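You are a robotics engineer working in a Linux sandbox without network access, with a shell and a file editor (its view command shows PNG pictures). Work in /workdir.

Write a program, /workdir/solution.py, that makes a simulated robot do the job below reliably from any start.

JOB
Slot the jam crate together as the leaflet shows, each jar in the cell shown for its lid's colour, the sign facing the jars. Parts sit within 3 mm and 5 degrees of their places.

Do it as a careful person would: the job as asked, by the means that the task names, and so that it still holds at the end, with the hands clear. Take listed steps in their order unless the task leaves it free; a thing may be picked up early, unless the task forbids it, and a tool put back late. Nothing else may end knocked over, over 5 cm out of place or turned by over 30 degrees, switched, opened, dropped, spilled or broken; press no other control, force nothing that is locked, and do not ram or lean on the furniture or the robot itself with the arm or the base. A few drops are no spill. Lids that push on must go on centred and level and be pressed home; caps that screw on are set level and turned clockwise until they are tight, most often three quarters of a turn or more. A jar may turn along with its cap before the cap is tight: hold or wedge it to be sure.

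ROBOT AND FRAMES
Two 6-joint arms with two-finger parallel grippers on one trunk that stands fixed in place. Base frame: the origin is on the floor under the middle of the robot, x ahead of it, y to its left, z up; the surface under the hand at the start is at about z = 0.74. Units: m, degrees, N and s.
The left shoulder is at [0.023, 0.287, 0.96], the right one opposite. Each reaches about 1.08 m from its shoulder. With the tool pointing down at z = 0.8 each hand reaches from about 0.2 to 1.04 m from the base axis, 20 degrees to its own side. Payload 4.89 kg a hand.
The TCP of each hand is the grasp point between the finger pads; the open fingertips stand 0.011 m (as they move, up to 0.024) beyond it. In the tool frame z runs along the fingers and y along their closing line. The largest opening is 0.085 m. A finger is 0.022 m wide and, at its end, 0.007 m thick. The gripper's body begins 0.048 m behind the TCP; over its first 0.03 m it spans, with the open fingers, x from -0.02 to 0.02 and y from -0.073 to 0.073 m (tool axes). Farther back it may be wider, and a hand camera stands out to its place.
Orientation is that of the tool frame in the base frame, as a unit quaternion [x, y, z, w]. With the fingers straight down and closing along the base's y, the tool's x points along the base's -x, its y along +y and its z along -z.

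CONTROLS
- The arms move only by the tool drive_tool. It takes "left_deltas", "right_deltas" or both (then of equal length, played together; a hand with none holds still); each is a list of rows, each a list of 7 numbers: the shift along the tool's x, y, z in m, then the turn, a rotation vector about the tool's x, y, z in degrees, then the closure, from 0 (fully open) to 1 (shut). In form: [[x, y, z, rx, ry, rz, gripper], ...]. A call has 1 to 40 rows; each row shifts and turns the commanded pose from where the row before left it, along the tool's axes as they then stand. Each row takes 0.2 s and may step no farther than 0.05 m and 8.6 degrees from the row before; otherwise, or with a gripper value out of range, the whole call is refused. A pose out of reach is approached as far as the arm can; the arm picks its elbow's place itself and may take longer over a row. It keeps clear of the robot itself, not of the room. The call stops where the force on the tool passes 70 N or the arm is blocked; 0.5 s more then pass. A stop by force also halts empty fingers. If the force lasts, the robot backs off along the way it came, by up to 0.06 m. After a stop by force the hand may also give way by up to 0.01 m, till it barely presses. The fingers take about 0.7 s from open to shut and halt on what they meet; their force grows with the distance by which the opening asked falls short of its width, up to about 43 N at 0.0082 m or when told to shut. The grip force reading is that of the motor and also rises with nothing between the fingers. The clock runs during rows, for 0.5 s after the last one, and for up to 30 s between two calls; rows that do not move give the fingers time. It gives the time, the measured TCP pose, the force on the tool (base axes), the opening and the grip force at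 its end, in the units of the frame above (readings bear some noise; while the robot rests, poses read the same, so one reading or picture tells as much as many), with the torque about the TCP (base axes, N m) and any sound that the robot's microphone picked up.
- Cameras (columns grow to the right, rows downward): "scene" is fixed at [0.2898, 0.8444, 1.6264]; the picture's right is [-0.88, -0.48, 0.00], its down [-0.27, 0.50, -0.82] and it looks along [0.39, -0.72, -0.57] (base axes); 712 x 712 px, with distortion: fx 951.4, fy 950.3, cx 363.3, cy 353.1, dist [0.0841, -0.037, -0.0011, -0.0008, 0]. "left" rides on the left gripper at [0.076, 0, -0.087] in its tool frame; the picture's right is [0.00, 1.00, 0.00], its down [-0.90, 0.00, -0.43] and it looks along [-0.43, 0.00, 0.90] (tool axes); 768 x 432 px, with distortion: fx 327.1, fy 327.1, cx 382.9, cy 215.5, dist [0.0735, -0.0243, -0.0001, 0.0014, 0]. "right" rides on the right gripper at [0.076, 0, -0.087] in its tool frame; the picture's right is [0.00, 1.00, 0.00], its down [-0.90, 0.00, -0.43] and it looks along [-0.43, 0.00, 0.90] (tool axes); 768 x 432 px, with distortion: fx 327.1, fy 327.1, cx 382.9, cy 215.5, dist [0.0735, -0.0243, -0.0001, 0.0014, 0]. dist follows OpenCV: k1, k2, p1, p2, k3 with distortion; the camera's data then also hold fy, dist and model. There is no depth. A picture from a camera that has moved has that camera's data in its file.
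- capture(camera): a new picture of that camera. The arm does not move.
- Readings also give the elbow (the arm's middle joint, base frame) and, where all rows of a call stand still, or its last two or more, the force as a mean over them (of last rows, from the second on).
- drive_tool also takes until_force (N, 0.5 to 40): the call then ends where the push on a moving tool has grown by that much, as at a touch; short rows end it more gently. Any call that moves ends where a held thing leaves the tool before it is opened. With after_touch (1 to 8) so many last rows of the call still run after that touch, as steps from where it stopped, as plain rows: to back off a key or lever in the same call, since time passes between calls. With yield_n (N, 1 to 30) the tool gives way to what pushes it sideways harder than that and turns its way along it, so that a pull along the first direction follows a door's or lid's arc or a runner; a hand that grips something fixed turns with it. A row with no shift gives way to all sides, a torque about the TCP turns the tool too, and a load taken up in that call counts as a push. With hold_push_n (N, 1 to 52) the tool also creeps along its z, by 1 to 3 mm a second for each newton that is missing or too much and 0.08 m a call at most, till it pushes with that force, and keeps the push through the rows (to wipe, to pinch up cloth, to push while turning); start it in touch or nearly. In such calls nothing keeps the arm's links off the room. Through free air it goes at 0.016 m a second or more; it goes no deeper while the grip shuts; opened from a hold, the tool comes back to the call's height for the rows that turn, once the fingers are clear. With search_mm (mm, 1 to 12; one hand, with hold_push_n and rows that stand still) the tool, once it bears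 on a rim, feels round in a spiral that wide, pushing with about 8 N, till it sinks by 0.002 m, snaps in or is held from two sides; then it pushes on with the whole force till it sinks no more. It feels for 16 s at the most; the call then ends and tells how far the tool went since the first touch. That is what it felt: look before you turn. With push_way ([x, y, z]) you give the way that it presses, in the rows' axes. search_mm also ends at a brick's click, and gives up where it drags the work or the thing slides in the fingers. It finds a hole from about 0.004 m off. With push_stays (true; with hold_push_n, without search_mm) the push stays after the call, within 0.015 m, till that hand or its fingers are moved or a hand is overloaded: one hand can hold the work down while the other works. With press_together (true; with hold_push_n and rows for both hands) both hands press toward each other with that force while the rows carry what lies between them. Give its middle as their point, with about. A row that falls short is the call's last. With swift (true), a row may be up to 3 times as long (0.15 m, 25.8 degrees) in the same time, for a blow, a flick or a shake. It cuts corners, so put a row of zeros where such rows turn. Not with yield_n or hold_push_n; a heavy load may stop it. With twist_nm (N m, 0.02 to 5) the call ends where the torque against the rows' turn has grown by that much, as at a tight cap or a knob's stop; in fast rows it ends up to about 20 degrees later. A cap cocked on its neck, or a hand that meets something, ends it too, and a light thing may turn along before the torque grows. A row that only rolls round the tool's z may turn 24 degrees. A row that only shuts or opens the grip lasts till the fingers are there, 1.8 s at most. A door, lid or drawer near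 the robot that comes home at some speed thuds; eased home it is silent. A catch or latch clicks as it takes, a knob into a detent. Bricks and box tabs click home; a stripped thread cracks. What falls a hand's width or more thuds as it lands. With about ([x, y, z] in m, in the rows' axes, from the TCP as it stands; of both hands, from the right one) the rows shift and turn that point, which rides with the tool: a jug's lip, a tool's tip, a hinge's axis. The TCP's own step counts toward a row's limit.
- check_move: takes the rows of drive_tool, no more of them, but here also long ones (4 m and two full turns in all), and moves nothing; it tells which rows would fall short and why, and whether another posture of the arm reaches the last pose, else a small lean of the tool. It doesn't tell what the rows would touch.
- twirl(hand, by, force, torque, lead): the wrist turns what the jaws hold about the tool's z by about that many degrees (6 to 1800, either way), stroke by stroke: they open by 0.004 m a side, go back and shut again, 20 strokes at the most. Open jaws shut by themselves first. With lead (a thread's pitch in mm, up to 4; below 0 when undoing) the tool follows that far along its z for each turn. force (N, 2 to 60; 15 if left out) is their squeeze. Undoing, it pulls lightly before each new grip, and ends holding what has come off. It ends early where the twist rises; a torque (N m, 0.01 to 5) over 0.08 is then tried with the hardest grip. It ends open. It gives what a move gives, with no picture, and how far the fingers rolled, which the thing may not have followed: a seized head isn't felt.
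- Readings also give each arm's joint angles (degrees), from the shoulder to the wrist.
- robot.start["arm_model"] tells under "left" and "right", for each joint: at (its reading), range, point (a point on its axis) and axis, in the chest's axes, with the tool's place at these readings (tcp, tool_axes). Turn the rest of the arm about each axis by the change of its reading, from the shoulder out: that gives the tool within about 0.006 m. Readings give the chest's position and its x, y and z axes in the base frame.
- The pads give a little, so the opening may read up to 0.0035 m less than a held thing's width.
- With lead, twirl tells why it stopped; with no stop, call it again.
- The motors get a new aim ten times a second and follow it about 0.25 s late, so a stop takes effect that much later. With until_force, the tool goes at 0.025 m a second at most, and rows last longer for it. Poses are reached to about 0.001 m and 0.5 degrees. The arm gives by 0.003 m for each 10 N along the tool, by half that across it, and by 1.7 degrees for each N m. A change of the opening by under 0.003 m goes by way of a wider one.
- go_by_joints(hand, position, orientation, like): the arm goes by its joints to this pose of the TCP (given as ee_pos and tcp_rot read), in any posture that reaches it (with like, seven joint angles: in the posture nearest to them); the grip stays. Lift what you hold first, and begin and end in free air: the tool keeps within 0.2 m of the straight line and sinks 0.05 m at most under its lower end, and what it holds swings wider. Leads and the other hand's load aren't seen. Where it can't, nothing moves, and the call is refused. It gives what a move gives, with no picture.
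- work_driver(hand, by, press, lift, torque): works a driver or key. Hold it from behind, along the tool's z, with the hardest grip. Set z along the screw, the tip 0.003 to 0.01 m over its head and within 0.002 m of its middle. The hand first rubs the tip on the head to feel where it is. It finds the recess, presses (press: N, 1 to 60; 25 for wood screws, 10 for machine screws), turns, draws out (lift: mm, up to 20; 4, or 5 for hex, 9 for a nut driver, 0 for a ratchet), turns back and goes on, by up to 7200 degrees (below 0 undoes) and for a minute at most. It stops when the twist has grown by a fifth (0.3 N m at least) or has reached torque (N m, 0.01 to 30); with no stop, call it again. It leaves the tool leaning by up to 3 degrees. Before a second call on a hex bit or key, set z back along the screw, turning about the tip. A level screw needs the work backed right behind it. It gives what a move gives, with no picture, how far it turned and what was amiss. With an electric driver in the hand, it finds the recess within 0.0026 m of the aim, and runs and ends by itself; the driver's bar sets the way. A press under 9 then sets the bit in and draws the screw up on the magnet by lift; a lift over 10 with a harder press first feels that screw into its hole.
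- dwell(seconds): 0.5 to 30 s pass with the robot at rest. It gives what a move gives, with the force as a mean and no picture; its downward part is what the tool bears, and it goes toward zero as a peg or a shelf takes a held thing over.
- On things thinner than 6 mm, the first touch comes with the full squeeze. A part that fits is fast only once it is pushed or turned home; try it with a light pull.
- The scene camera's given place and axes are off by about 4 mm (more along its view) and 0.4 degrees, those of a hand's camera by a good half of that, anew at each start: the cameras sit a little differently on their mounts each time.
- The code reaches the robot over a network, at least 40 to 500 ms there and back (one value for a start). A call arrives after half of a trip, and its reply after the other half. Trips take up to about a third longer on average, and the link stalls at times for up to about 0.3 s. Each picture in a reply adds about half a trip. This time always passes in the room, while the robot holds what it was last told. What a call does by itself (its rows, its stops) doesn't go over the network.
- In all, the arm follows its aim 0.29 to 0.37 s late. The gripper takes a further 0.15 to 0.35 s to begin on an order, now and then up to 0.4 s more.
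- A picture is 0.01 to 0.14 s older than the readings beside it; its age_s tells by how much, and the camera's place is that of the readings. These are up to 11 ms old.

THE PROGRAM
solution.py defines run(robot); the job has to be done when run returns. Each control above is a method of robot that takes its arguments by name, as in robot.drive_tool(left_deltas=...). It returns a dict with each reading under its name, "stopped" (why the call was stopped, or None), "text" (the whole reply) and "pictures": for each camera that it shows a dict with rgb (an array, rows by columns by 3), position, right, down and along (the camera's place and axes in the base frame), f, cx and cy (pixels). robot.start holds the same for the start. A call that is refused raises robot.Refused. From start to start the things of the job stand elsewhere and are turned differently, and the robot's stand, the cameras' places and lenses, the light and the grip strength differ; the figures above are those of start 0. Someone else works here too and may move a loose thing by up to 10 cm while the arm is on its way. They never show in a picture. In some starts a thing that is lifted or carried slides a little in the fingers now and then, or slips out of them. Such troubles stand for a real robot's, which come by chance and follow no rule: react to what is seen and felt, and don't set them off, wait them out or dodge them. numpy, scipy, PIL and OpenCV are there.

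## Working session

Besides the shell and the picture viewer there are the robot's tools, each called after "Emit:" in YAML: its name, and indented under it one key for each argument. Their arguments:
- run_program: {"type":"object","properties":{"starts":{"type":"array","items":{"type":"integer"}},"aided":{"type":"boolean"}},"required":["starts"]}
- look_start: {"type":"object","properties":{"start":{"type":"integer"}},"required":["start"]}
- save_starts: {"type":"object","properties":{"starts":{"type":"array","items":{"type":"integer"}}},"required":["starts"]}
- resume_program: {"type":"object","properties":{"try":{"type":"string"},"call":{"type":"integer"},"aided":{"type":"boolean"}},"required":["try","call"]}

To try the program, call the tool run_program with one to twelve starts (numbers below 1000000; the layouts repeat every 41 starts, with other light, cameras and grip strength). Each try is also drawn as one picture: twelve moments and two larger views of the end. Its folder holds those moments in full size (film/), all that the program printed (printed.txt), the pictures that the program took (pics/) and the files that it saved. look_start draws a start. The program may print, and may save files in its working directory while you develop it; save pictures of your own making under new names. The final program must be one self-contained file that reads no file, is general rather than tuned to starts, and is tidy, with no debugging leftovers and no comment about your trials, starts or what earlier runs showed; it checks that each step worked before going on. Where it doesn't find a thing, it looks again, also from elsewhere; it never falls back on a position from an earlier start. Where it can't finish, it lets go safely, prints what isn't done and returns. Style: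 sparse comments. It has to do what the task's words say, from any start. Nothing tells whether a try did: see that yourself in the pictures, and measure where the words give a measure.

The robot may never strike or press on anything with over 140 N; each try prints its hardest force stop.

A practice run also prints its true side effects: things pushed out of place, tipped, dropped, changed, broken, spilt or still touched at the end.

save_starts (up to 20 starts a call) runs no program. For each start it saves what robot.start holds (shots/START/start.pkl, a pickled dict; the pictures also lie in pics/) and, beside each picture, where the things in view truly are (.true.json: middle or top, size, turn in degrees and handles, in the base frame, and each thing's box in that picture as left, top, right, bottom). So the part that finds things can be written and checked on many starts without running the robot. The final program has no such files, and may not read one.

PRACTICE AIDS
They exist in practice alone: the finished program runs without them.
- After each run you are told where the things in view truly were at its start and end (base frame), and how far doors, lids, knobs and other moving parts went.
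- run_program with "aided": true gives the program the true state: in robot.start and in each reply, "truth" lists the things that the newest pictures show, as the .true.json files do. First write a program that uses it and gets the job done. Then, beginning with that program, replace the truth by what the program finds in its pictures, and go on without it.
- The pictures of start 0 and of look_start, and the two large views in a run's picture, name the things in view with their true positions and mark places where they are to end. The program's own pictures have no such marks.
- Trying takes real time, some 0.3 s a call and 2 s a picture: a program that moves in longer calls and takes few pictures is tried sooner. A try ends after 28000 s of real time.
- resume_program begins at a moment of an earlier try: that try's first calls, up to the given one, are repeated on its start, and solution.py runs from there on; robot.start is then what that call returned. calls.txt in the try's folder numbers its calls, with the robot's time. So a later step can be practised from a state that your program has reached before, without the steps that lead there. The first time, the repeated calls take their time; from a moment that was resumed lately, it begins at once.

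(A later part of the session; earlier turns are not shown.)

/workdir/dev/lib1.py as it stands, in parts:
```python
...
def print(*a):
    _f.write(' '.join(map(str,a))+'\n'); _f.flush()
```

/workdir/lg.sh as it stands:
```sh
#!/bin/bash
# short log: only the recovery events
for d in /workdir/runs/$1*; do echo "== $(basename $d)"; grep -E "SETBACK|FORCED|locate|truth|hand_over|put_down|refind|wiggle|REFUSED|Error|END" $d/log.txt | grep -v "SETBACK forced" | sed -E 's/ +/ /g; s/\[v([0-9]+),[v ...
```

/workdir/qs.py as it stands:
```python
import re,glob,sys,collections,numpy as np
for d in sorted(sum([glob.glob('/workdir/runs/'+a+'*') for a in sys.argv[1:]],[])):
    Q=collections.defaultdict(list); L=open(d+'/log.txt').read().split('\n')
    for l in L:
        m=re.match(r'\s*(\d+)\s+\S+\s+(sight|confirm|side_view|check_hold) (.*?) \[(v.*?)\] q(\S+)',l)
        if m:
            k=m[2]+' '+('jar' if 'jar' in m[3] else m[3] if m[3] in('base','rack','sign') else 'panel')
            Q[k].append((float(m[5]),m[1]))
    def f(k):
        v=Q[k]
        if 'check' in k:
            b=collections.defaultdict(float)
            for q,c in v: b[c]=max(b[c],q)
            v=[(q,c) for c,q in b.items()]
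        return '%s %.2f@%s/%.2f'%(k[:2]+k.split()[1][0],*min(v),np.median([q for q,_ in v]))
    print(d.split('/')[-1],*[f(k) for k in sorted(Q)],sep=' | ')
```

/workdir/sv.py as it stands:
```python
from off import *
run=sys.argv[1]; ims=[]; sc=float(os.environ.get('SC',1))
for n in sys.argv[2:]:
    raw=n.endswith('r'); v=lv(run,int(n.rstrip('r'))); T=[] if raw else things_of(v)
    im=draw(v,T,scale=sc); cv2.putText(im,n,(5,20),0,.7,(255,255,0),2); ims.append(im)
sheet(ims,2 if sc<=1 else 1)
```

Emit:
run_program:
  starts: [137,62,64,65,66,68,69,71]

```text
start 137: the program ran to its end; ended at 896 s after 407 calls; force stops 0; side effects: none; picture: runs/015_start137/film.png
truly, at the start (base frame, m): jam crate base middle [0.888, 0.149, 0.746], turned 175.0 degrees; crate end middle [0.724, 0.4, 0.773], turned -90.0 degrees; short divider middle [0.796, 0.4, 0.773], turned -90.0 degrees; short divider middle [0.832, 0.4, 0.773], turned -90.0 degrees; crate end middle [0.76, 0.4, 0.773], turned -90.0 degrees; crate side middle [0.868, 0.4, 0.768], turned -90.0 degrees; long divider middle [0.94, 0.4, 0.768], turned -90.0 degrees; crate side middle [0.904, 0.4, 0.768], turned -90.0 degrees; crate sign middle [0.976, 0.4, 0.817], turned -90.0 degrees; strawberry taster jar middle [0.908, -0.051, 0.784], turned -154.0 degrees; apricot taster jar middle [0.696, 0.076, 0.778], turned -124.0 degrees; lemon curd taster jar middle [0.78, -0.086, 0.786], turned -23.0 degrees; gooseberry taster jar middle [0.789, -0.348, 0.782], turned -29.0 degrees; bilberry taster jar middle [0.875, -0.201, 0.786], turned -63.0 degrees; damson taster jar middle [1.108, -0.296, 0.778], turned -64.0 degrees; taster jar board middle [0.849, -0.194, 0.744], turned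 -89.0 degrees
truly, at the end (base frame, m): jam crate base middle [0.789, 0.11, 0.746], turned 175.0 degrees; crate end middle [0.691, 0.129, 0.766], turned -95.0 degrees; short divider middle [0.823, 0.118, 0.766], turned -95.0 degrees; short divider middle [0.757, 0.124, 0.766], turned -95.0 degrees; crate end middle [0.889, 0.112, 0.766], turned -95.0 degrees; crate side middle [0.796, 0.187, 0.772], turned 175.0 degrees; long divider middle [0.79, 0.121, 0.772], turned 175.0 degrees; crate side middle [0.785, 0.055, 0.772], turned 175.0 degrees; crate sign middle [0.782, 0.027, 0.81], turned 175.0 degrees; strawberry taster jar middle [0.86, 0.15, 0.79], turned -128.0 degrees; apricot taster jar middle [0.792, 0.153, 0.79], turned -174.0 degrees; lemon curd taster jar middle [0.727, 0.16, 0.79], turned -13.0 degrees; gooseberry taster jar middle [0.853, 0.083, 0.79], turned -80.0 degrees; bilberry taster jar middle [0.787, 0.089, 0.79], turned -44.0 degrees; damson taster jar middle [0.721, 0.093, 0.79], turned -39.0 degrees
The crate is assembled and filled, and its sign is up.
t 895.8 pics 130 setbacks 2

start 62: the program ran to its end; ended at 779 s after 362 calls; force stops 0; side effects: none; picture: runs/015_start62/film.png
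truly, at the start (base frame, m): jam crate base middle [0.741, -0.013, 0.746], turned -98.0 degrees; crate end middle [0.724, 0.25, 0.773], turned -90.0 degrees; short divider middle [0.796, 0.25, 0.773], turned -90.0 degrees; short divider middle [0.832, 0.25, 0.773], turned -90.0 degrees; crate end middle [0.76, 0.25, 0.773], turned -90.0 degrees; crate side middle [0.868, 0.25, 0.768], turned -90.0 degrees; long divider middle [0.94, 0.25, 0.768], turned -90.0 degrees; crate side middle [0.904, 0.25, 0.768], turned -90.0 degrees; crate sign middle [0.976, 0.25, 0.817], turned -90.0 degrees; strawberry taster jar middle [0.958, -0.105, 0.778], turned -152.0 degrees; apricot taster jar middle [0.887, -0.212, 0.786], turned -125.0 degrees; lemon curd taster jar middle [0.894, -0.534, 0.778], turned -156.0 degrees; gooseberry taster jar middle [0.84, -0.347, 0.786], turned 142.0 degrees; bilberry taster jar middle [0.713, -0.301, 0.778], turned -166.0 degrees; damson taster jar middle [0.717, -0.428, 0.778], turned -64.0 degrees; crate panel stand middle [0.85, 0.25, 0.753], turned -90.0 degrees
truly, at the end (base frame, m): jam crate base middle [0.742, -0.013, 0.746], turned -98.0 degrees; crate end middle [0.744, 0.087, 0.766], turned -8.0 degrees; short divider middle [0.726, -0.044, 0.766], turned -8.0 degrees; short divider middle [0.735, 0.021, 0.766], turned -8.0 degrees; crate end middle [0.717, -0.109, 0.766], turned -8.0 degrees; crate side middle [0.666, -0.002, 0.772], turned -98.0 degrees; long divider middle [0.731, -0.011, 0.772], turned -98.0 degrees; crate side middle [0.796, -0.02, 0.772], turned -98.0 degrees; crate sign middle [0.823, -0.025, 0.81], turned -98.0 degrees; strawberry taster jar middle [0.707, 0.058, 0.79], turned -145.0 degrees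; apricot taster jar middle [0.699, -0.007, 0.79], turned -103.0 degrees; lemon curd taster jar middle [0.689, -0.073, 0.79], turned -119.0 degrees; gooseberry taster jar middle [0.773, 0.049, 0.79], turned 163.0 degrees; bilberry taster jar middle [0.765, -0.017, 0.79], turned -146.0 degrees; damson taster jar middle [0.754, -0.081, 0.79], turned -27.0 degrees
The crate is assembled and filled, and its sign is up.
t 778.8 pics 114 setbacks 0

start 64: the program ran to its end; ended at 752 s after 363 calls; force stops 0; side effects: none; picture: runs/015_start64/film.png
truly, at the start (base frame, m): jam crate base middle [0.816, 0.11, 0.746], turned -90.0 degrees; crate end middle [0.674, 0.4, 0.773], turned -90.0 degrees; short divider middle [0.746, 0.4, 0.773], turned -90.0 degrees; short divider middle [0.782, 0.4, 0.773], turned -90.0 degrees; crate end middle [0.71, 0.4, 0.773], turned -90.0 degrees; crate side middle [0.818, 0.4, 0.768], turned -90.0 degrees; long divider middle [0.89, 0.4, 0.768], turned -90.0 degrees; crate side middle [0.854, 0.4, 0.768], turned -90.0 degrees; crate sign middle [0.926, 0.4, 0.817], turned -90.0 degrees; strawberry taster jar middle [0.932, -0.058, 0.778], turned 82.0 degrees; apricot taster jar middle [0.627, 0.064, 0.778], turned -6.0 degrees; lemon curd taster jar middle [0.865, -0.334, 0.783], turned 147.0 degrees; gooseberry taster jar middle [0.726, -0.334, 0.783], turned -7.0 degrees; bilberry taster jar middle [0.65, -0.198, 0.778], turned 97.0 degrees; damson taster jar middle [0.662, -0.074, 0.778], turned 73.0 degrees; crate panel stand middle [0.8, 0.4, 0.753], turned -90.0 degrees
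truly, at the end (base frame, m): jam crate base middle [0.816, 0.109, 0.746], turned -90.0 degrees; crate end middle [0.805, 0.208, 0.766], turned 180.0 degrees; short divider middle [0.804, 0.075, 0.766], turned 180.0 degrees; short divider middle [0.805, 0.142, 0.766], turned 180.0 degrees; crate end middle [0.804, 0.01, 0.766], turned 180.0 degrees; crate side middle [0.738, 0.108, 0.772], turned -90.0 degrees; long divider middle [0.805, 0.108, 0.772], turned -90.0 degrees; crate side middle [0.87, 0.108, 0.772], turned -90.0 degrees; crate sign middle [0.898, 0.109, 0.81], turned -90.0 degrees; strawberry taster jar middle [0.771, 0.174, 0.79], turned 96.0 degrees; apricot taster jar middle [0.772, 0.11, 0.79], turned -8.0 degrees; lemon curd taster jar middle [0.771, 0.044, 0.79], turned 174.0 degrees; gooseberry taster jar middle [0.839, 0.175, 0.79], turned 22.0 degrees; bilberry taster jar middle [0.838, 0.11, 0.79], turned 6.0 degrees; damson taster jar middle [0.837, 0.042, 0.79], turned 72.0 degrees
The crate is assembled and filled, and its sign is up.
t 751.7 pics 114 setbacks 0

start 65: the program ran to its end; ended at 715 s after 356 calls; force stops 0; side effects: none; picture: runs/015_start65/film.png
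truly, at the start (base frame, m): jam crate base middle [0.753, 0.006, 0.746], turned 4.0 degrees; crate end middle [0.667, 0.3, 0.773], turned -95.0 degrees; short divider middle [0.739, 0.294, 0.773], turned -95.0 degrees; short divider middle [0.775, 0.291, 0.773], turned -95.0 degrees; crate end middle [0.703, 0.297, 0.773], turned -95.0 degrees; crate side middle [0.811, 0.288, 0.768], turned -95.0 degrees; long divider middle [0.883, 0.282, 0.768], turned -95.0 degrees; crate side middle [0.847, 0.285, 0.768], turned -95.0 degrees; crate sign middle [0.918, 0.279, 0.817], turned -95.0 degrees; strawberry taster jar middle [0.859, -0.363, 0.786], turned -79.0 degrees; apricot taster jar middle [0.823, -0.165, 0.786], turned 86.0 degrees; lemon curd taster jar middle [0.656, -0.427, 0.778], turned 126.0 degrees; gooseberry taster jar middle [0.837, -0.495, 0.778], turned -52.0 degrees; bilberry taster jar middle [0.91, -0.196, 0.783], turned 96.0 degrees; damson taster jar middle [1.087, -0.373, 0.778], turned -154.0 degrees; crate panel stand middle [0.793, 0.289, 0.753], turned -95.0 degrees
truly, at the end (base frame, m): jam crate base middle [0.753, 0.006, 0.746], turned 4.0 degrees; crate end middle [0.655, -0.012, 0.766], turned -86.0 degrees; short divider middle [0.787, -0.004, 0.766], turned -86.0 degrees; short divider middle [0.721, -0.008, 0.766], turned -86.0 degrees; crate end middle [0.852, 0.001, 0.766], turned 94.0 degrees; crate side middle [0.758, -0.071, 0.772], turned -176.0 degrees; long divider middle [0.754, -0.005, 0.772], turned -176.0 degrees; crate side middle [0.75, 0.06, 0.772], turned -176.0 degrees; crate sign middle [0.748, 0.088, 0.81], turned 4.0 degrees; strawberry taster jar middle [0.69, -0.042, 0.79], turned -61.0 degrees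; apricot taster jar middle [0.757, -0.038, 0.79], turned 89.0 degrees; lemon curd taster jar middle [0.823, -0.034, 0.79], turned 144.0 degrees; gooseberry taster jar middle [0.685, 0.024, 0.79], turned -5.0 degrees; bilberry taster jar middle [0.752, 0.027, 0.79], turned 114.0 degrees; damson taster jar middle [0.817, 0.031, 0.79], turned -136.0 degrees; orange t-shirt middle [0.721, 0.561, 0.751], its own corners (two of the hem, then the upper outer ends) [[0.84, 0.585, 0.753], [0.838, 0.519, 0.749], [0.752, 0.491, 0.749], [0.753, 0.634, 0.751]], the middle of its top edge [0.846, 0.564, 0.748], 27% lying open
The crate is assembled and filled, and its sign is up.
t 715.1 pics 114 setbacks 0

start 66: the program ran to its end; ended at 728 s after 343 calls; force stops 0; side effects: none; picture: runs/015_start66/film.png
truly, at the start (base frame, m): jam crate base middle [0.813, -0.01, 0.746], turned 0.0 degrees; crate end middle [0.674, 0.3, 0.773], turned -90.0 degrees; short divider middle [0.746, 0.3, 0.773], turned -90.0 degrees; short divider middle [0.782, 0.3, 0.773], turned -90.0 degrees; crate end middle [0.71, 0.3, 0.773], turned -90.0 degrees; crate side middle [0.818, 0.3, 0.768], turned -90.0 degrees; long divider middle [0.89, 0.3, 0.768], turned -90.0 degrees; crate side middle [0.854, 0.3, 0.768], turned -90.0 degrees; crate sign middle [0.926, 0.3, 0.817], turned -90.0 degrees; strawberry taster jar middle [0.916, -0.29, 0.782], turned -46.0 degrees; apricot taster jar middle [0.664, -0.172, 0.778], turned -161.0 degrees; lemon curd taster jar middle [0.645, -0.326, 0.778], turned 52.0 degrees; gooseberry taster jar middle [0.824, -0.379, 0.786], turned -23.0 degrees; bilberry taster jar middle [0.783, -0.288, 0.786], turned -165.0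 degrees; damson taster jar middle [0.766, -0.202, 0.786], turned -142.0 degrees; taster jar board middle [0.802, -0.287, 0.744], turned -93.0 degrees
truly, at the end (base frame, m): jam crate base middle [0.794, -0.01, 0.746], turned 0.0 degrees; crate end middle [0.695, -0.022, 0.766], turned -90.0 degrees; short divider middle [0.827, -0.021, 0.766], turned -90.0 degrees; short divider middle [0.761, -0.022, 0.766], turned -90.0 degrees; crate end middle [0.893, -0.021, 0.766], turned 90.0 degrees; crate side middle [0.794, -0.088, 0.772], turned -180.0 degrees; long divider middle [0.794, -0.022, 0.772], turned -180.0 degrees; crate side middle [0.794, 0.044, 0.772], turned -180.0 degrees; crate sign middle [0.793, 0.073, 0.81], turned 0.0 degrees; strawberry taster jar middle [0.729, -0.056, 0.79], turned -29.0 degrees; apricot taster jar middle [0.794, -0.054, 0.79], turned -161.0 degrees; lemon curd taster jar middle [0.86, -0.054, 0.79], turned 67.0 degrees; gooseberry taster jar middle [0.729, 0.012, 0.79], turned 7.0 degrees; bilberry taster jar middle [0.794, 0.011, 0.79], turned -150.0 degrees; damson taster jar middle [0.86, 0.011, 0.79], turned -127.0 degrees; orange t-shirt middle [0.721, 0.561, 0.751], its own corners (two of the hem, then the upper outer ends) [[0.84, 0.585, 0.753], [0.838, 0.519, 0.749], [0.752, 0.491, 0.749], [0.753, 0.634, 0.751]], the middle of its top edge [0.846, 0.564, 0.748], 27% lying open
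The crate is assembled and filled, and its sign is up.
t 728.3 pics 110 setbacks 0

start 68: the program ran to its end; ended at 766 s after 347 calls; force stops 0; side effects: none; picture: runs/015_start68/film.png
truly, at the start (base frame, m): jam crate base middle [0.822, 0.034, 0.746], turned 96.0 degrees; crate end middle [0.674, 0.3, 0.773], turned -90.0 degrees; short divider middle [0.746, 0.3, 0.773], turned -90.0 degrees; short divider middle [0.782, 0.3, 0.773], turned -90.0 degrees; crate end middle [0.71, 0.3, 0.773], turned -90.0 degrees; crate side middle [0.818, 0.3, 0.768], turned -90.0 degrees; long divider middle [0.89, 0.3, 0.768], turned -90.0 degrees; crate side middle [0.854, 0.3, 0.768], turned -90.0 degrees; crate sign middle [0.926, 0.3, 0.817], turned -90.0 degrees; strawberry taster jar middle [1.018, -0.371, 0.778], turned 44.0 degrees; apricot taster jar middle [0.661, -0.017, 0.778], turned 87.0 degrees; lemon curd taster jar middle [0.877, -0.5, 0.778], turned -136.0 degrees; gooseberry taster jar middle [0.673, -0.337, 0.778], turned -41.0 degrees; bilberry taster jar middle [0.748, -0.243, 0.786], turned -45.0 degrees; damson taster jar middle [0.868, -0.154, 0.783], turned 169.0 degrees; crate panel stand middle [0.8, 0.3, 0.753], turned -90.0 degrees
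truly, at the end (base frame, m): jam crate base middle [0.821, 0.034, 0.746], turned 96.0 degrees; crate end middle [0.823, 0.133, 0.766], turned -174.0 degrees; short divider middle [0.836, 0.002, 0.766], turned -174.0 degrees; short divider middle [0.829, 0.068, 0.766], turned -174.0 degrees; crate end middle [0.842, -0.064, 0.766], turned -174.0 degrees; crate side middle [0.898, 0.041, 0.772], turned 96.0 degrees; long divider middle [0.833, 0.035, 0.772], turned -84.0 degrees; crate side middle [0.767, 0.028, 0.772], turned -84.0 degrees; crate sign middle [0.739, 0.025, 0.81], turned 96.0 degrees; strawberry taster jar middle [0.872, -0.028, 0.79], turned 65.0 degrees; apricot taster jar middle [0.866, 0.039, 0.79], turned 33.0 degrees; lemon curd taster jar middle [0.858, 0.104, 0.79], turned -86.0 degrees; gooseberry taster jar middle [0.807, -0.033, 0.79], turned -19.0 degrees; bilberry taster jar middle [0.801, 0.031, 0.79], turned -24.0 degrees; damson taster jar middle [0.793, 0.097, 0.79], turned -170.0 degrees; orange t-shirt middle [0.721, 0.561, 0.751], its own corners (two of the hem, then the upper outer ends) [[0.84, 0.585, 0.753], [0.838, 0.519, 0.749], [0.752, 0.491, 0.749], [0.753, 0.634, 0.751]], the middle of its top edge [0.846, 0.564, 0.748], 27% lying open
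The crate is assembled and filled, and its sign is up.
t 766.1 pics 110 setbacks 0

start 69: the program ran to its end; ended at 896 s after 390 calls; force stops 0; side effects: none; picture: runs/015_start69/film.png
truly, at the start (base frame, m): jam crate base middle [0.826, -0.001, 0.746], turned -80.0 degrees; crate end middle [0.675, 0.294, 0.773], turned -88.0 degrees; short divider middle [0.747, 0.297, 0.773], turned -88.0 degrees; short divider middle [0.783, 0.298, 0.773], turned -88.0 degrees; crate end middle [0.711, 0.295, 0.773], turned -88.0 degrees; crate side middle [0.819, 0.299, 0.768], turned -88.0 degrees; long divider middle [0.891, 0.302, 0.768], turned -88.0 degrees; crate side middle [0.855, 0.301, 0.768], turned -88.0 degrees; crate sign middle [0.927, 0.303, 0.817], turned -88.0 degrees; strawberry taster jar middle [0.75, -0.432, 0.784], turned 7.0 degrees; apricot taster jar middle [0.941, -0.477, 0.778], turned 108.0 degrees; lemon curd taster jar middle [0.791, -0.28, 0.786], turned 95.0 degrees; gooseberry taster jar middle [0.657, -0.366, 0.778], turned -155.0 degrees; bilberry taster jar middle [0.979, -0.334, 0.778], turned 17.0 degrees; damson taster jar middle [0.652, -0.15, 0.778], turned -122.0 degrees; crate panel stand middle [0.801, 0.299, 0.753], turned -88.0 degrees
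truly, at the end (base frame, m): jam crate base middle [0.826, -0.001, 0.746], turned -80.0 degrees; crate end middle [0.798, 0.095, 0.766], turned 10.0 degrees; short divider middle [0.82, -0.035, 0.766], turned 10.0 degrees; short divider middle [0.809, 0.03, 0.766], turned 10.0 degrees; crate end middle [0.832, -0.1, 0.766], turned 10.0 degrees; crate side middle [0.749, -0.015, 0.772], turned -80.0 degrees; long divider middle [0.815, -0.003, 0.772], turned -80.0 degrees; crate side middle [0.88, 0.009, 0.772], turned -80.0 degrees; crate sign middle [0.907, 0.013, 0.81], turned -80.0 degrees; strawberry taster jar middle [0.771, 0.057, 0.79], turned 34.0 degrees; apricot taster jar middle [0.783, -0.008, 0.79], turned 148.0 degrees; lemon curd taster jar middle [0.794, -0.073, 0.79], turned 105.0 degrees; gooseberry taster jar middle [0.837, 0.069, 0.79], turned -111.0 degrees; bilberry taster jar middle [0.848, 0.004, 0.79], turned 42.0 degrees; damson taster jar middle [0.859, -0.062, 0.79], turned -127.0 degrees; orange t-shirt middle [0.721, 0.561, 0.751], its own corners (two of the hem, then the upper outer ends) [[0.84, 0.585, 0.753], [0.838, 0.519, 0.749], [0.752, 0.491, 0.749], [0.753, 0.634, 0.751]], the middle of its top edge [0.846, 0.564, 0.748], 27% lying open
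The crate is assembled and filled, and its sign is up.
t 895.7 pics 124 setbacks 2

start 71: the program ran to its end; ended at 869 s after 371 calls; force stops 0; side effects: none; picture: runs/015_start71/film.png
truly, at the start (base frame, m): jam crate base middle [0.846, 0.095, 0.746], turned -84.0 degrees; crate end middle [0.674, 0.4, 0.773], turned -90.0 degrees; short divider middle [0.746, 0.4, 0.773], turned -90.0 degrees; short divider middle [0.782, 0.4, 0.773], turned -90.0 degrees; crate end middle [0.71, 0.4, 0.773], turned -90.0 degrees; crate side middle [0.818, 0.4, 0.768], turned -90.0 degrees; long divider middle [0.89, 0.4, 0.768], turned -90.0 degrees; crate side middle [0.854, 0.4, 0.768], turned -90.0 degrees; crate sign middle [0.926, 0.4, 0.817], turned -90.0 degrees; strawberry taster jar middle [0.638, -0.136, 0.778], turned -160.0 degrees; apricot taster jar middle [0.647, 0.086, 0.778], turned -81.0 degrees; lemon curd taster jar middle [0.667, -0.369, 0.778], turned -67.0 degrees; gooseberry taster jar middle [0.785, -0.392, 0.778], turned -97.0 degrees; bilberry taster jar middle [0.641, -0.049, 0.778], turned 97.0 degrees; damson taster jar middle [0.757, -0.104, 0.786], turned 87.0 degrees; crate panel stand middle [0.8, 0.4, 0.753], turned -90.0 degrees
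truly, at the end (base frame, m): jam crate base middle [0.84, 0.093, 0.746], turned -83.0 degrees; crate end middle [0.816, 0.19, 0.766], turned -173.0 degrees; short divider middle [0.832, 0.059, 0.766], turned -173.0 degrees; short divider middle [0.824, 0.125, 0.766], turned -173.0 degrees; crate end middle [0.84, -0.006, 0.766], turned -173.0 degrees; crate side middle [0.763, 0.084, 0.772], turned -83.0 degrees; long divider middle [0.828, 0.092, 0.772], turned -83.0 degrees; crate side middle [0.894, 0.099, 0.772], turned -83.0 degrees; crate sign middle [0.922, 0.103, 0.81], turned -83.0 degrees; strawberry taster jar middle [0.789, 0.153, 0.79], turned 178.0 degrees; apricot taster jar middle [0.797, 0.088, 0.79], turned -74.0 degrees; lemon curd taster jar middle [0.805, 0.022, 0.79], turned -30.0 degrees; gooseberry taster jar middle [0.853, 0.161, 0.79], turned -45.0 degrees; bilberry taster jar middle [0.862, 0.096, 0.79], turned 118.0 degrees; damson taster jar middle [0.869, 0.03, 0.79], turned 63.0 degrees
The crate is assembled and filled, and its sign is up.
t 868.5 pics 117 setbacks 1
```

```bash
cd /workdir; ./lg.sh 015; python qs.py 015; ls view dev pics | head -60
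```

```text
== 015_start137
 1  242 513.4 SETBACK the green jar is not where it was
 1  255 539.2 locate green jar v82.. True q0.66 [ 789.4 -348.5 781.7] tilt 11.0 pitch 0.4 head 0
 1  279 601.3 SETBACK the blue jar slipped out
 1  292 635.6 locate blue jar v93.. True q0.72 [841.6 -85.8 785.7] tilt 0.1 pitch 0.1 head -0
 1  407 895.8 END cpu 104 pics 130
== 015_start62
 1  339 721.0 wiggle left hand [ 1. -0.1 0. ]
 1  362 778.8 END cpu 73 pics 114
== 015_start64
 1  51 137.5 wiggle left hand [-0. -1. 0.]
 1  338 689.6 wiggle left hand [ 1. -0. 0.]
 1  363 751.7 END cpu 76 pics 114
== 015_start65
 1  356 715.1 END cpu 72 pics 114
== 015_start66
 1  343 728.3 END cpu 73 pics 110
== 015_start68
 1  322 702.8 wiggle left hand [-1. -0.1 0. ]
 1  347 766.1 END cpu 72 pics 110
== 015_start69
 1  286 639.0 SETBACK the red jar does not go in
 1  293 649.1 SETBACK the red jar is not where it was
 1  306 687.6 locate red jar v95.. True q0.67 [643.8 12.1 778. ] tilt 0.2 pitch -0.2 head -0
 1  390 895.7 END cpu 88 pics 124
== 015_start71
 2  76 207.0 wiggle left hand [ 0.1 -1. 0. ]
 1  304 693.1 SETBACK the yellow jar slipped out
 1  317 717.7 locate yellow jar v96.. True q0.69 [ 666.8 -369.3 778.6] tilt 0.4 pitch -0.4 head -0
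 1  371 868.5 END cpu 86 pics 117
015_start137 | chj 0.53@348/0.60 | chp 0.70@86/0.72 | chs 0.57@149/0.70 | coj 0.28@241/0.67 | cop 0.73@100/0.78 | cos 0.75@371/0.77 | sib 0.56@384/0.75 | sib 0.61@131/0.73 | sir 0.64@15/0.71
015_start62 | chj 0.63@286/0.68 | chp 0.66@92/0.71 | chs 0.64@337/0.71 | coj 0.59@282/0.70 | cop 0.71@215/0.80 | cos 0.47@324/0.75 | sib 0.60@72/0.69 | sib 0.60@110/0.73 | sir 0.55@324/0.69
015_start64 | chj 0.55@225/0.62 | chp 0.67@93/0.70 | chs 0.55@132/0.65 | coj 0.53@236/0.71 | cop 0.72@100/0.78 | cos 0.76@323/0.79 | sib 0.50@73/0.69 | sib 0.64@114/0.74 | sir 0.62@15/0.74
015_start65 | chj 0.52@238/0.65 | chp 0.71@148/0.73 | chs 0.60@130/0.70 | coj 0.59@219/0.69 | cop 0.75@56/0.79 | cos 0.70@321/0.79 | sib 0.58@168/0.66 | sib 0.61@313/0.73 | sir 0.69@321/0.72
015_start66 | chj 0.60@300/0.67 | chp 0.65@190/0.71 | chs 0.62@132/0.68 | coj 0.62@342/0.70 | cop 0.68@214/0.76 | cos 0.62@126/0.65 | sib 0.64@170/0.69 | sib 0.58@152/0.69 | sir 0.63@15/0.69
015_start68 | chj 0.56@284/0.64 | chp 0.67@71/0.70 | chs 0.64@130/0.70 | coj 0.48@262/0.69 | cop 0.70@213/0.77 | cos 0.75@307/0.77 | sib 0.63@151/0.68 | sib 0.63@147/0.74 | sir 0.51@15/0.73
015_start69 | chj 0.34@288/0.50 | chp 0.65@71/0.69 | chs 0.64@132/0.72 | coj 0.09@293/0.70 | cop 0.62@81/0.75 | cos 0.69@137/0.76 | sib 0.57@71/0.69 | sib 0.56@90/0.69 | sir 0.64@15/0.70
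015_start71 | chj 0.53@230/0.59 | chp 0.74@198/0.76 | chs 0.77@135/0.81 | coj 0.60@301/0.68 | cop 0.67@106/0.77 | cos 0.52@142/0.75 | sib 0.56@74/0.67 | sib 0.56@117/0.71 | sir 0.60@142/0.72
dev:
e1.py
e2.py
e3.py
e4.py
e5.py
lib0.py
lib1.py
src_011
src_012
src_014

pics:

view:
a.png
b.png
m0.png
m1.png
m2.png
m3.png
```

```bash
cd /workdir; cat > chk.py <<'EOF'
import numpy as np
D={137:((789,110,175),[(860,150),(792,153),(727,160),(853,83),(787,89),(721,93)],[(691,129),(823,118),(757,124),(889,112)]),
62:((742,-13,-98),[(707,58),(699,-7),(689,-73),(773,49),(765,-17),(754,-81)],[(744,87),(726,-44),(735,21),(717,-109)]),
64:((816,109,-90),[(771,174),(772,110),(771,44),(839,175),(838,110),(837,42)],[(805,208),(804,75),(805,142),(804,10)]),
65:((753,6,4),[(690,-42),(757,-38),(823,-34),(685,24),(752,27),(817,31)],[(655,-12),(787,-4),(721,-8),(852,1)]),
66:((794,-10,0),[(729,-56),(794,-54),(860,-54),(729,12),(794,11),(860,11)],[(695,-22),(827,-21),(761,-22),(893,-21)]),
68:((821,34,96),[(872,-28),(866,39),(858,104),(807,-33),(801,31),(793,97)],[(823,133),(836,2),(829,68),(842,-64)]),
69:((826,-1,-80),[(771,57),(783,-8),(794,-73),(837,69),(848,4),(859,-62)],[(798,95),(820,-35),(809,30),(832,-100)]),
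71:((840,93,-83),[(789,153),(797,88),(805,22),(853,161),(862,96),(869,30)],[(816,190),(832,59),(824,125),(840,-6)]),
57:((799,128,-97),[(762,198),(755,134),(747,68),(829,192),(821,126),(813,61)],[(799,228),(784,97),(791,162),(776,31)]),
58:((768,-50,-99),[(734,22),(724,-43),(715,-108),(799,11),(790,-54),(779,-118)],[(771,49),(752,-81),(761,-16),(742,-147)]),
60:((718,60,6),[(657,9),(723,16),(787,21),(650,75),(715,81),(781,86)],[(620,38),(751,51),(686,45),(817,58)]),
61:((818,19,-88),[(770,84),(774,18),(776,-48),(837,85),(840,20),(841,-46)],[(803,118),(807,-14),(805,52),(809,-80)])}
for k,((x,y,a),J,C) in D.items():
    C=np.array(C,float); c=C.mean(0); u=np.array([np.cos(np.radians(a)),np.sin(np.radians(a))]); s=np.round((C-c)@u/33)*33
    u=s@(C-c); u/=np.linalg.norm(u); v=np.array([-u[1],u[0]])
    e=[np.linalg.norm(np.array(p)-c-66*(i%3-1)*u-(66*(i//3)-33)*v) for i,p in enumerate(J)]
    print(k,np.round(e,1))
EOF
python chk.py
```

```text
137 [2.5 1.  0.7 0.8 1.1 0.7]
62 [0.7 1.2 0.9 1.  2.2 0.2]
64 [1.3 1.2 1.1 1.2 1.5 0.6]
65 [1.  1.3 1.3 1.3 0.4 0.7]
66 [1.4 0.5 0.2 1.5 0.5 0.9]
68 [0.4 1.2 1.  1.5 1.5 0.4]
69 [0.1 0.8 0.5 1.3 1.1 0.5]
71 [1.8 1.8 1.8 0.6 1.2 0.5]
57 [0.9 0.8 0.3 1.3 0.8 0.9]
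58 [0.9 1.  1.5 0.8 1.  1. ]
60 [1.  1.5 0.9 0.9 0.3 1.4]
61 [1. 1. 1. 1. 1. 0.]
```

```bash
cd /workdir; awk '$1>=262 && $1<=330' runs/015_start69/log.txt | cut -c1-190
```

```text
 264  603.4      drive right 9 {'until_force': 6} [ 747.4 -443.4  823.7] F [0.3, -0.3, -0.3] w 0.0625 
 265  603.4      confirm red jar [v87] q0.30 [ 0.1 -0.2 -0.6] [ 1.1 -0.5 -0. ] @ [ 748.6 -442.9  816.4] tilt 9.7
 266  606.2  lift right hand 8
 267  607.7      drive right 3 {'until_force': 8} [ 746.7 -443.8  834.4] F [0.3, 0.6, -1.2] w 0.0443 
 267  607.7  place right hand base <[-66. -33.  76.] [  0.   0. 120.]>
 269  615.6      sight base [v88] q0.67 [0.1 0.3 0. ] [ 0.   0.  -0.1] @ [814.9  -3.3 752. ] tilt 0.0
 269  615.6      check_hold red jar [v88] q0.35 [ 0.2  1.5 -2. ] [-0.  -2.1  0. ] @ [770.3  58.1 887.4] tilt 2.3
 269  615.6      check_hold red jar [v88] q0.37 [ 4.6  0.7 -8.3] [ 0.   1.8 -0. ] @ [765.9  55.2 893.8] tilt 1.7
 272  620.8      drive right 20 {'until_force': 3} [772.6  54.9 870.5] F [0.5, -1.0, -1.2] w 0.0443 stopped in row 7 (right hand): the force on the tool changed by as muc
 273  620.8      sight base [v89] q0.66 [-0.1  0.   0. ] [ 0.  0. -0.] @ [814.9  -3.3 752. ] tilt 0.0
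 273  620.8      check_hold red jar [v89] q0.35 [0.2 0.3 0.2] [-0.  -1.5  0. ] @ [771.   56.1 861.3] tilt 1.4
 273  620.8      check_hold red jar [v89] q0.38 [ 5.9 -0.6 -6.2] [0.  0.6 0. ] @ [766.1  52.8 867.9] tilt 0.7
 276  626.1      drive right 20 {'until_force': 3} [771.9  55.1 870.6] F [-0.1, 0.3, -1.5] w 0.0443 stopped in row 7 (right hand): the force on the tool changed by as muc
 277  626.1      sight base [v90] q0.65 [ 0.1 -0.   0. ] [ 0.  0. -0.] @ [814.9  -3.3 752. ] tilt 0.0
 277  626.1      check_hold red jar [v90] q0.36 [-0.5 -0.4  0.2] [-0.   0.7  0. ] @ [770.5  56.  861.2] tilt 0.9
 277  626.1      check_hold red jar [v90] q0.36 [-0.4 -0.3  0.1] [-0.   0.7  0. ] @ [770.4  56.  861.3] tilt 0.9
 280  631.5      drive right 20 {'until_force': 3} [772.5  54.9 870.6] F [-0.5, -0.4, -1.7] w 0.0443 stopped in row 7 (right hand): the force on the tool changed by as muc
 281  631.5      sight base [v91] q0.64 [-0.1 -0.1  0. ] [ 0.  0. -0.] @ [814.8  -3.3 752. ] tilt 0.0
 281  631.5      check_hold red jar [v91] q0.37 [ 0.9  0.1 -0.3] [-0.  -0.9  0. ] @ [770.5  55.7 861.6] tilt 0.9
 281  631.5      check_hold red jar [v91] q0.38 [ 6.9 -0.7 -6.8] [0.  1.1 0. ] @ [765.5  52.4 868.4] tilt 1.2
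 284  636.9      drive right 20 {'until_force': 3} [772.9  55.2 870.4] F [-0.2, -1.0, -2.1] w 0.0443 stopped in row 7 (right hand): the force on the tool changed by as muc
 285  636.9      sight base [v92] q0.65 [0.3 0.2 0. ] [0. 0. 0.] @ [815.   -3.5 752. ] tilt 0.0
 285  636.9      check_hold red jar [v92] q0.36 [-0.7 -0.3  0.3] [ 0.   0.7 -0. ] @ [771.4  55.9 861.1] tilt 0.8
 285  636.9      check_hold red jar [v92] q0.35 [ 4.4 -0.5 -3.7] [-0.  -0.8  0. ] @ [767.4  53.8 865.4] tilt 0.6
 286  639.0   SETBACK the red jar does not go in
 286  639.0  place right hand None <[660.  10. 816.] [ 0.  0. 45.]>
 288  642.6      check_hold red jar [v93] q0.34 [ 1.7 -0.1  0.3] [-0.  -1.9  0. ] @ [660.    8.  830.7] tilt 1.8
 288  642.6      check_hold red jar [v93] q0.33 [ 2.1 -0.1  0.3] [-0.  -2.6  0. ] @ [659.7   7.9 830.7] tilt 2.6
 290  645.7      drive right 4 {'until_force': 3} [662.2  10.4 827.8] F [-0.3, -0.4, -2.1] w 0.0443 stopped in row 3 (right hand): the force on the tool changed by as muc
 290  645.7  release right hand None <[660.  10. 816.] [ 0. -0. 45.]>
 293  649.1      confirm red jar [v94] q0.09 [ 0.1 -3.8  0.5] [-0.3  0.8 -0. ] @ [662.7   7.4 816.5] tilt 0.9
 293  649.1   SETBACK the red jar is not where it was
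 293  649.1  search red jar
 306  687.6      sight base [v95,v96,v97,v98,v99] q0.66 [-2.  -0.6  0. ] [0.  0.  0.2] @ [814.1  -1.7 752. ] tilt 0.0
 306  687.6      locate red jar [v95,v96,v97,v98,v99] True q0.67 [643.8  12.1 778. ] tilt 0.2 pitch -0.2 head -0
 307  706.6  grasp right hand red jar <[ 0.  -0.   6.5] [  46.6 -173.9   -0. ]> 44.00
 310  713.6      confirm red jar [v100] q0.73 [ 0.9 -0.9 -1. ] [-0.5  0.6 -0. ] @ [644.9  11.2 815. ] tilt 1.0
 312  717.9      drive right 9 {'until_force': 6} [644.7  10.5 821.6] F [0.0, 0.1, -1.6] w 0.062 
 313  717.9      confirm red jar [v101] q0.68 [ 0.4 -0.1  0.1] [ 0.3 -0.3  0. ] @ [645.3  11.1 815.2] tilt 0.6
 314  720.8  lift right hand 8
 315  722.3      drive right 3 {'until_force': 8} [645.   10.6 833.5] F [1.0, 0.4, -1.8] w 0.043 
 315  722.3  place right hand base <[-66. -33.  76.] [ 0.  0. 75.]>
 317  725.6      sight base [v102] q0.69 [1.7 0.4 0. ] [ 0.   0.  -0.2] @ [814.9  -3.3 752. ] tilt 0.0
 317  725.6      check_hold red jar [v102] q0.71 [ 0.3 -0.8 -0.4] [ 0.  -0.1 -0. ] @ [770.3  56.1 883.2] tilt 0.5
 317  725.6      check_hold red jar [v102] q0.70 [ 0.3 -0.8 -0.5] [-0.  -0.1 -0. ] @ [770.3  56.1 883.2] tilt 0.5
 319  732.5      drive right 20 {'until_force': 3} [770.2  56.4 834.5] F [0.2, 0.4, -2.5] w 0.043 stopped in row 20 (right hand): the force on the tool changed by as mu
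 319  732.5  release right hand base <[770.9  56.  828. ] [-0. -0. -5.]>
 322  736.0      sight base [v103] q0.70 [-0.1  0.1  0. ] [0. 0. 0.] @ [814.9  -3.1 752. ] tilt 0.0
 322  736.0      confirm red jar [v103] q0.74 [0.2 0.5 0. ] [-0.5  0.5  0. ] @ [771.2  56.6 828. ] tilt 0.7
 322  736.0 bring orange jar base A(24, 4, 4)
 322  736.0  grasp right hand orange jar <[-0.  -0.   6.5] [ 23.5 178.5   0. ]> 44.00
 325  743.2      confirm orange jar [v104] q0.72 [-1.1 -0.5  1.7] [ 0.7  0.8 -0. ] @ [ 941.7 -477.4  815.8] tilt 0.2
 327  747.6      drive right 9 {'until_force': 6} [ 941.4 -477.2  821.8] F [0.9, -0.7, 0.7] w 0.0624 
 328  747.6      confirm orange jar [v105] q0.65 [-0.2 -0.  -0. ] [0.2 0.1 0. ] @ [ 941.5 -477.4  815.8] tilt 0.2
 329  750.4  lift right hand 8
 330  751.9      drive right 3 {'until_force': 8} [ 941.7 -477.1  834.7] F [0.0, 1.7, -2.1] w 0.0436 
 330  751.9  place right hand base <[  0. -33.  76.] [  0.   0. 120.]>
```

```bash
cd /workdir; awk '$1>=238 && $1<=283' runs/015_start137/log.txt | cut -c1-190; grep "red jar" runs/015_start137/log.txt | tail -8 | cut -c1-190
```

```text
 238  507.5      confirm green jar [v80] q0.41 [-2.   6.3 -0.4] [2.3 1.2 0. ] @ [ 787.5 -347.8  814. ] tilt 5.5
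 240  511.4      drive right 9 {'until_force': 6} [ 788.4 -352.8  821.4] F [0.0, 0.0, 0.0] w 0.0624 
 241  511.4      confirm green jar [v81] q0.28 [-1.4  4.4  1.2] [ 0.4  1.2 -0. ] @ [ 786.  -343.3  815. ] tilt 4.2
 242  513.4   SETBACK the green jar is not where it was
 242  513.4  search green jar
 255  539.2      locate green jar [v82,v83,v84,v85,v86] True q0.66 [ 789.4 -348.5  781.7] tilt 11.0 pitch 0.4 head 0
 255  539.2  grasp right hand green jar <[ 1.4 -5.3  6.8] [-135.4  103.9   16.6]> 44.00
 258  560.9      confirm green jar [v87] q0.62 [-0.2  0.8 -0.9] [-0.5  0.   0. ] @ [ 788.9 -354.7  818.3] tilt 10.6
 260  564.8      drive right 9 {'until_force': 6} [ 791.  -361.4  823.8] F [-0.4, 0.6, -0.5] w 0.0625 
 261  564.8      confirm green jar [v88] q0.60 [0.4 0.9 0.4] [-1.   0.3 -0. ] @ [ 789.2 -354.   818.8] tilt 9.6
 262  567.1  lift right hand 8
 263  568.5      drive right 3 {'until_force': 8} [ 790.8 -360.4  836. ] F [0.2, -0.8, -2.7] w 0.0433 
 263  568.5  place right hand base <[-66.  33.  76.] [  0.   0. 135.]>
 265  574.8      sight base [v89] q0.79 [-0.9  0.   0. ] [ 0.  0. -0.] @ [790.8 120.5 752. ] tilt 0.0
 265  574.8      check_hold green jar [v89] q0.56 [ 0.9 -0.1 -0.4] [-0. -1.  0.] @ [852.7  81.4 883.4] tilt 1.1
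 265  574.8      check_hold green jar [v89] q0.56 [ 0.9 -0.1 -0.4] [ 0. -1.  0.] @ [852.7  81.3 883.4] tilt 1.1
 267  581.1      drive right 20 {'until_force': 3} [850.   77.3 834.1] F [-0.6, 0.4, -1.3] w 0.0433 stopped in row 20 (right hand): the force on the tool changed by as mu
 267  581.1  release right hand base <[854.   82.3 828. ] [ -0.    0.  -49.6]>
 270  584.8      sight base [v90] q0.80 [ 0.2 -0.2  0. ] [ 0.  0. -0.] @ [790.6 120.7 752. ] tilt 0.0
 270  584.8      confirm green jar [v90] q0.66 [-0.1 -0.9  0.6] [-0.6  0.3  0. ] @ [852.9  82.  828.6] tilt 0.6
 270  584.8 bring blue jar base A(24, 4, 4)
 270  584.8  grasp right hand blue jar <[-0.  -0.   6.5] [  0. 180.   0.]> 44.00
 273  589.9      confirm blue jar [v91] q0.70 [ 0.2 -0.7  0.2] [-0.1  1.3 -0. ] @ [ 875.5 -201.   823.7] tilt 0.6
 275  593.7      drive right 9 {'until_force': 6} [ 875.8 -201.1  830. ] F [-0.6, -0.1, -0.6] w 0.0622 
 276  593.7      confirm blue jar [v92] q0.71 [ 0.1  0.1 -0.2] [ 0.  -0.1  0. ] @ [ 875.6 -200.9  823.5] tilt 0.5
 277  596.2  lift right hand 8
 278  597.6      drive right 3 {'until_force': 8} [ 876.3 -202.2  842.1] F [0.6, 0.6, -2.3] w 0.0432 
 278  597.6  place right hand base <[ 0. 33. 76.] [  -0.   -0. -150.]>
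 279  601.3      drive right 21 {} [824.1 -28.3 883.9] F [0.0, -0.2, -1.4] w 0.0001 stopped in row 14 (right hand): the held thing left the tool; the comm
 279  601.3   SETBACK the blue jar slipped out
 279  601.3  search blue jar
 323  719.3  grasp right hand red jar <[-7.8 -2.1  6.4] [-20.8 157.8   3.8]> 44.00
 326  723.8      confirm red jar [v106] q0.65 [ 1.5 -0.8 -1.4] [ 0.1  1.  -0. ] @ [909.4 -39.6 819. ] tilt 18.2
 329  727.7      confirm red jar [v107] q0.58 [-0.8 -0.1  1. ] [-0.1 -0.3  0. ] @ [908.6 -39.4 820. ] tilt 18.3
 333  736.7      check_hold red jar [v108] q0.54 [ 0.5 -0.5 -0.3] [ 0.  -0.5  0. ] @ [859.2 149.  882.3] tilt 0.5
 333  736.7      check_hold red jar [v108] q0.54 [ 0.5 -0.5 -0.3] [ 0.  -0.5  0. ] @ [859.2 149.  882.3] tilt 0.6
 338  746.7      confirm red jar [v109] q0.71 [ 1.4  0.9 -0.2] [ 0.3  0.3 -0. ] @ [860.1 149.8 827.8] tilt 0.4
 391  851.9 inspect [green jar,blue jar,purple jar,red jar,orange jar,yellow jar]
 405  883.3     confirm red jar [v125,v126,v127,v128,v129] q0.72 [ 0.1 -0.  -0.2] [-0.4 -0.4  0. ] @ [859.  149.8 827.5] tilt 0.2
```

```bash
cd /workdir; awk '$1>=258 && $1<=264' runs/015_start69/log.txt | cut -c1-190; python sv.py 015_start69 86 87 88 89
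```

```text
 258  591.7      sight base [v85] q0.71 [-0.2  0.   0. ] [0. 0. 0.] @ [814.7  -3.3 752. ] tilt 0.0
 258  591.7      confirm purple jar [v85] q0.70 [ 0.6 -0.4  0.1] [-0.3  0.9  0. ] @ [859.2 -62.9 828.1] tilt 1.0
 258  591.7 bring red jar base A(24, 4, 4)
 258  591.7  grasp right hand red jar <[-0.  -0.   6.5] [ 23.5 178.5   0. ]> 44.00
 261  597.9      confirm red jar [v86] q0.40 [-2.2  0.3  2.4] [ 3.1 -5.1  0. ] @ [ 748.5 -442.7  817. ] tilt 8.8
 264  603.4      drive right 9 {'until_force': 6} [ 747.4 -443.4  823.7] F [0.3, -0.3, -0.3] w 0.0625 
```

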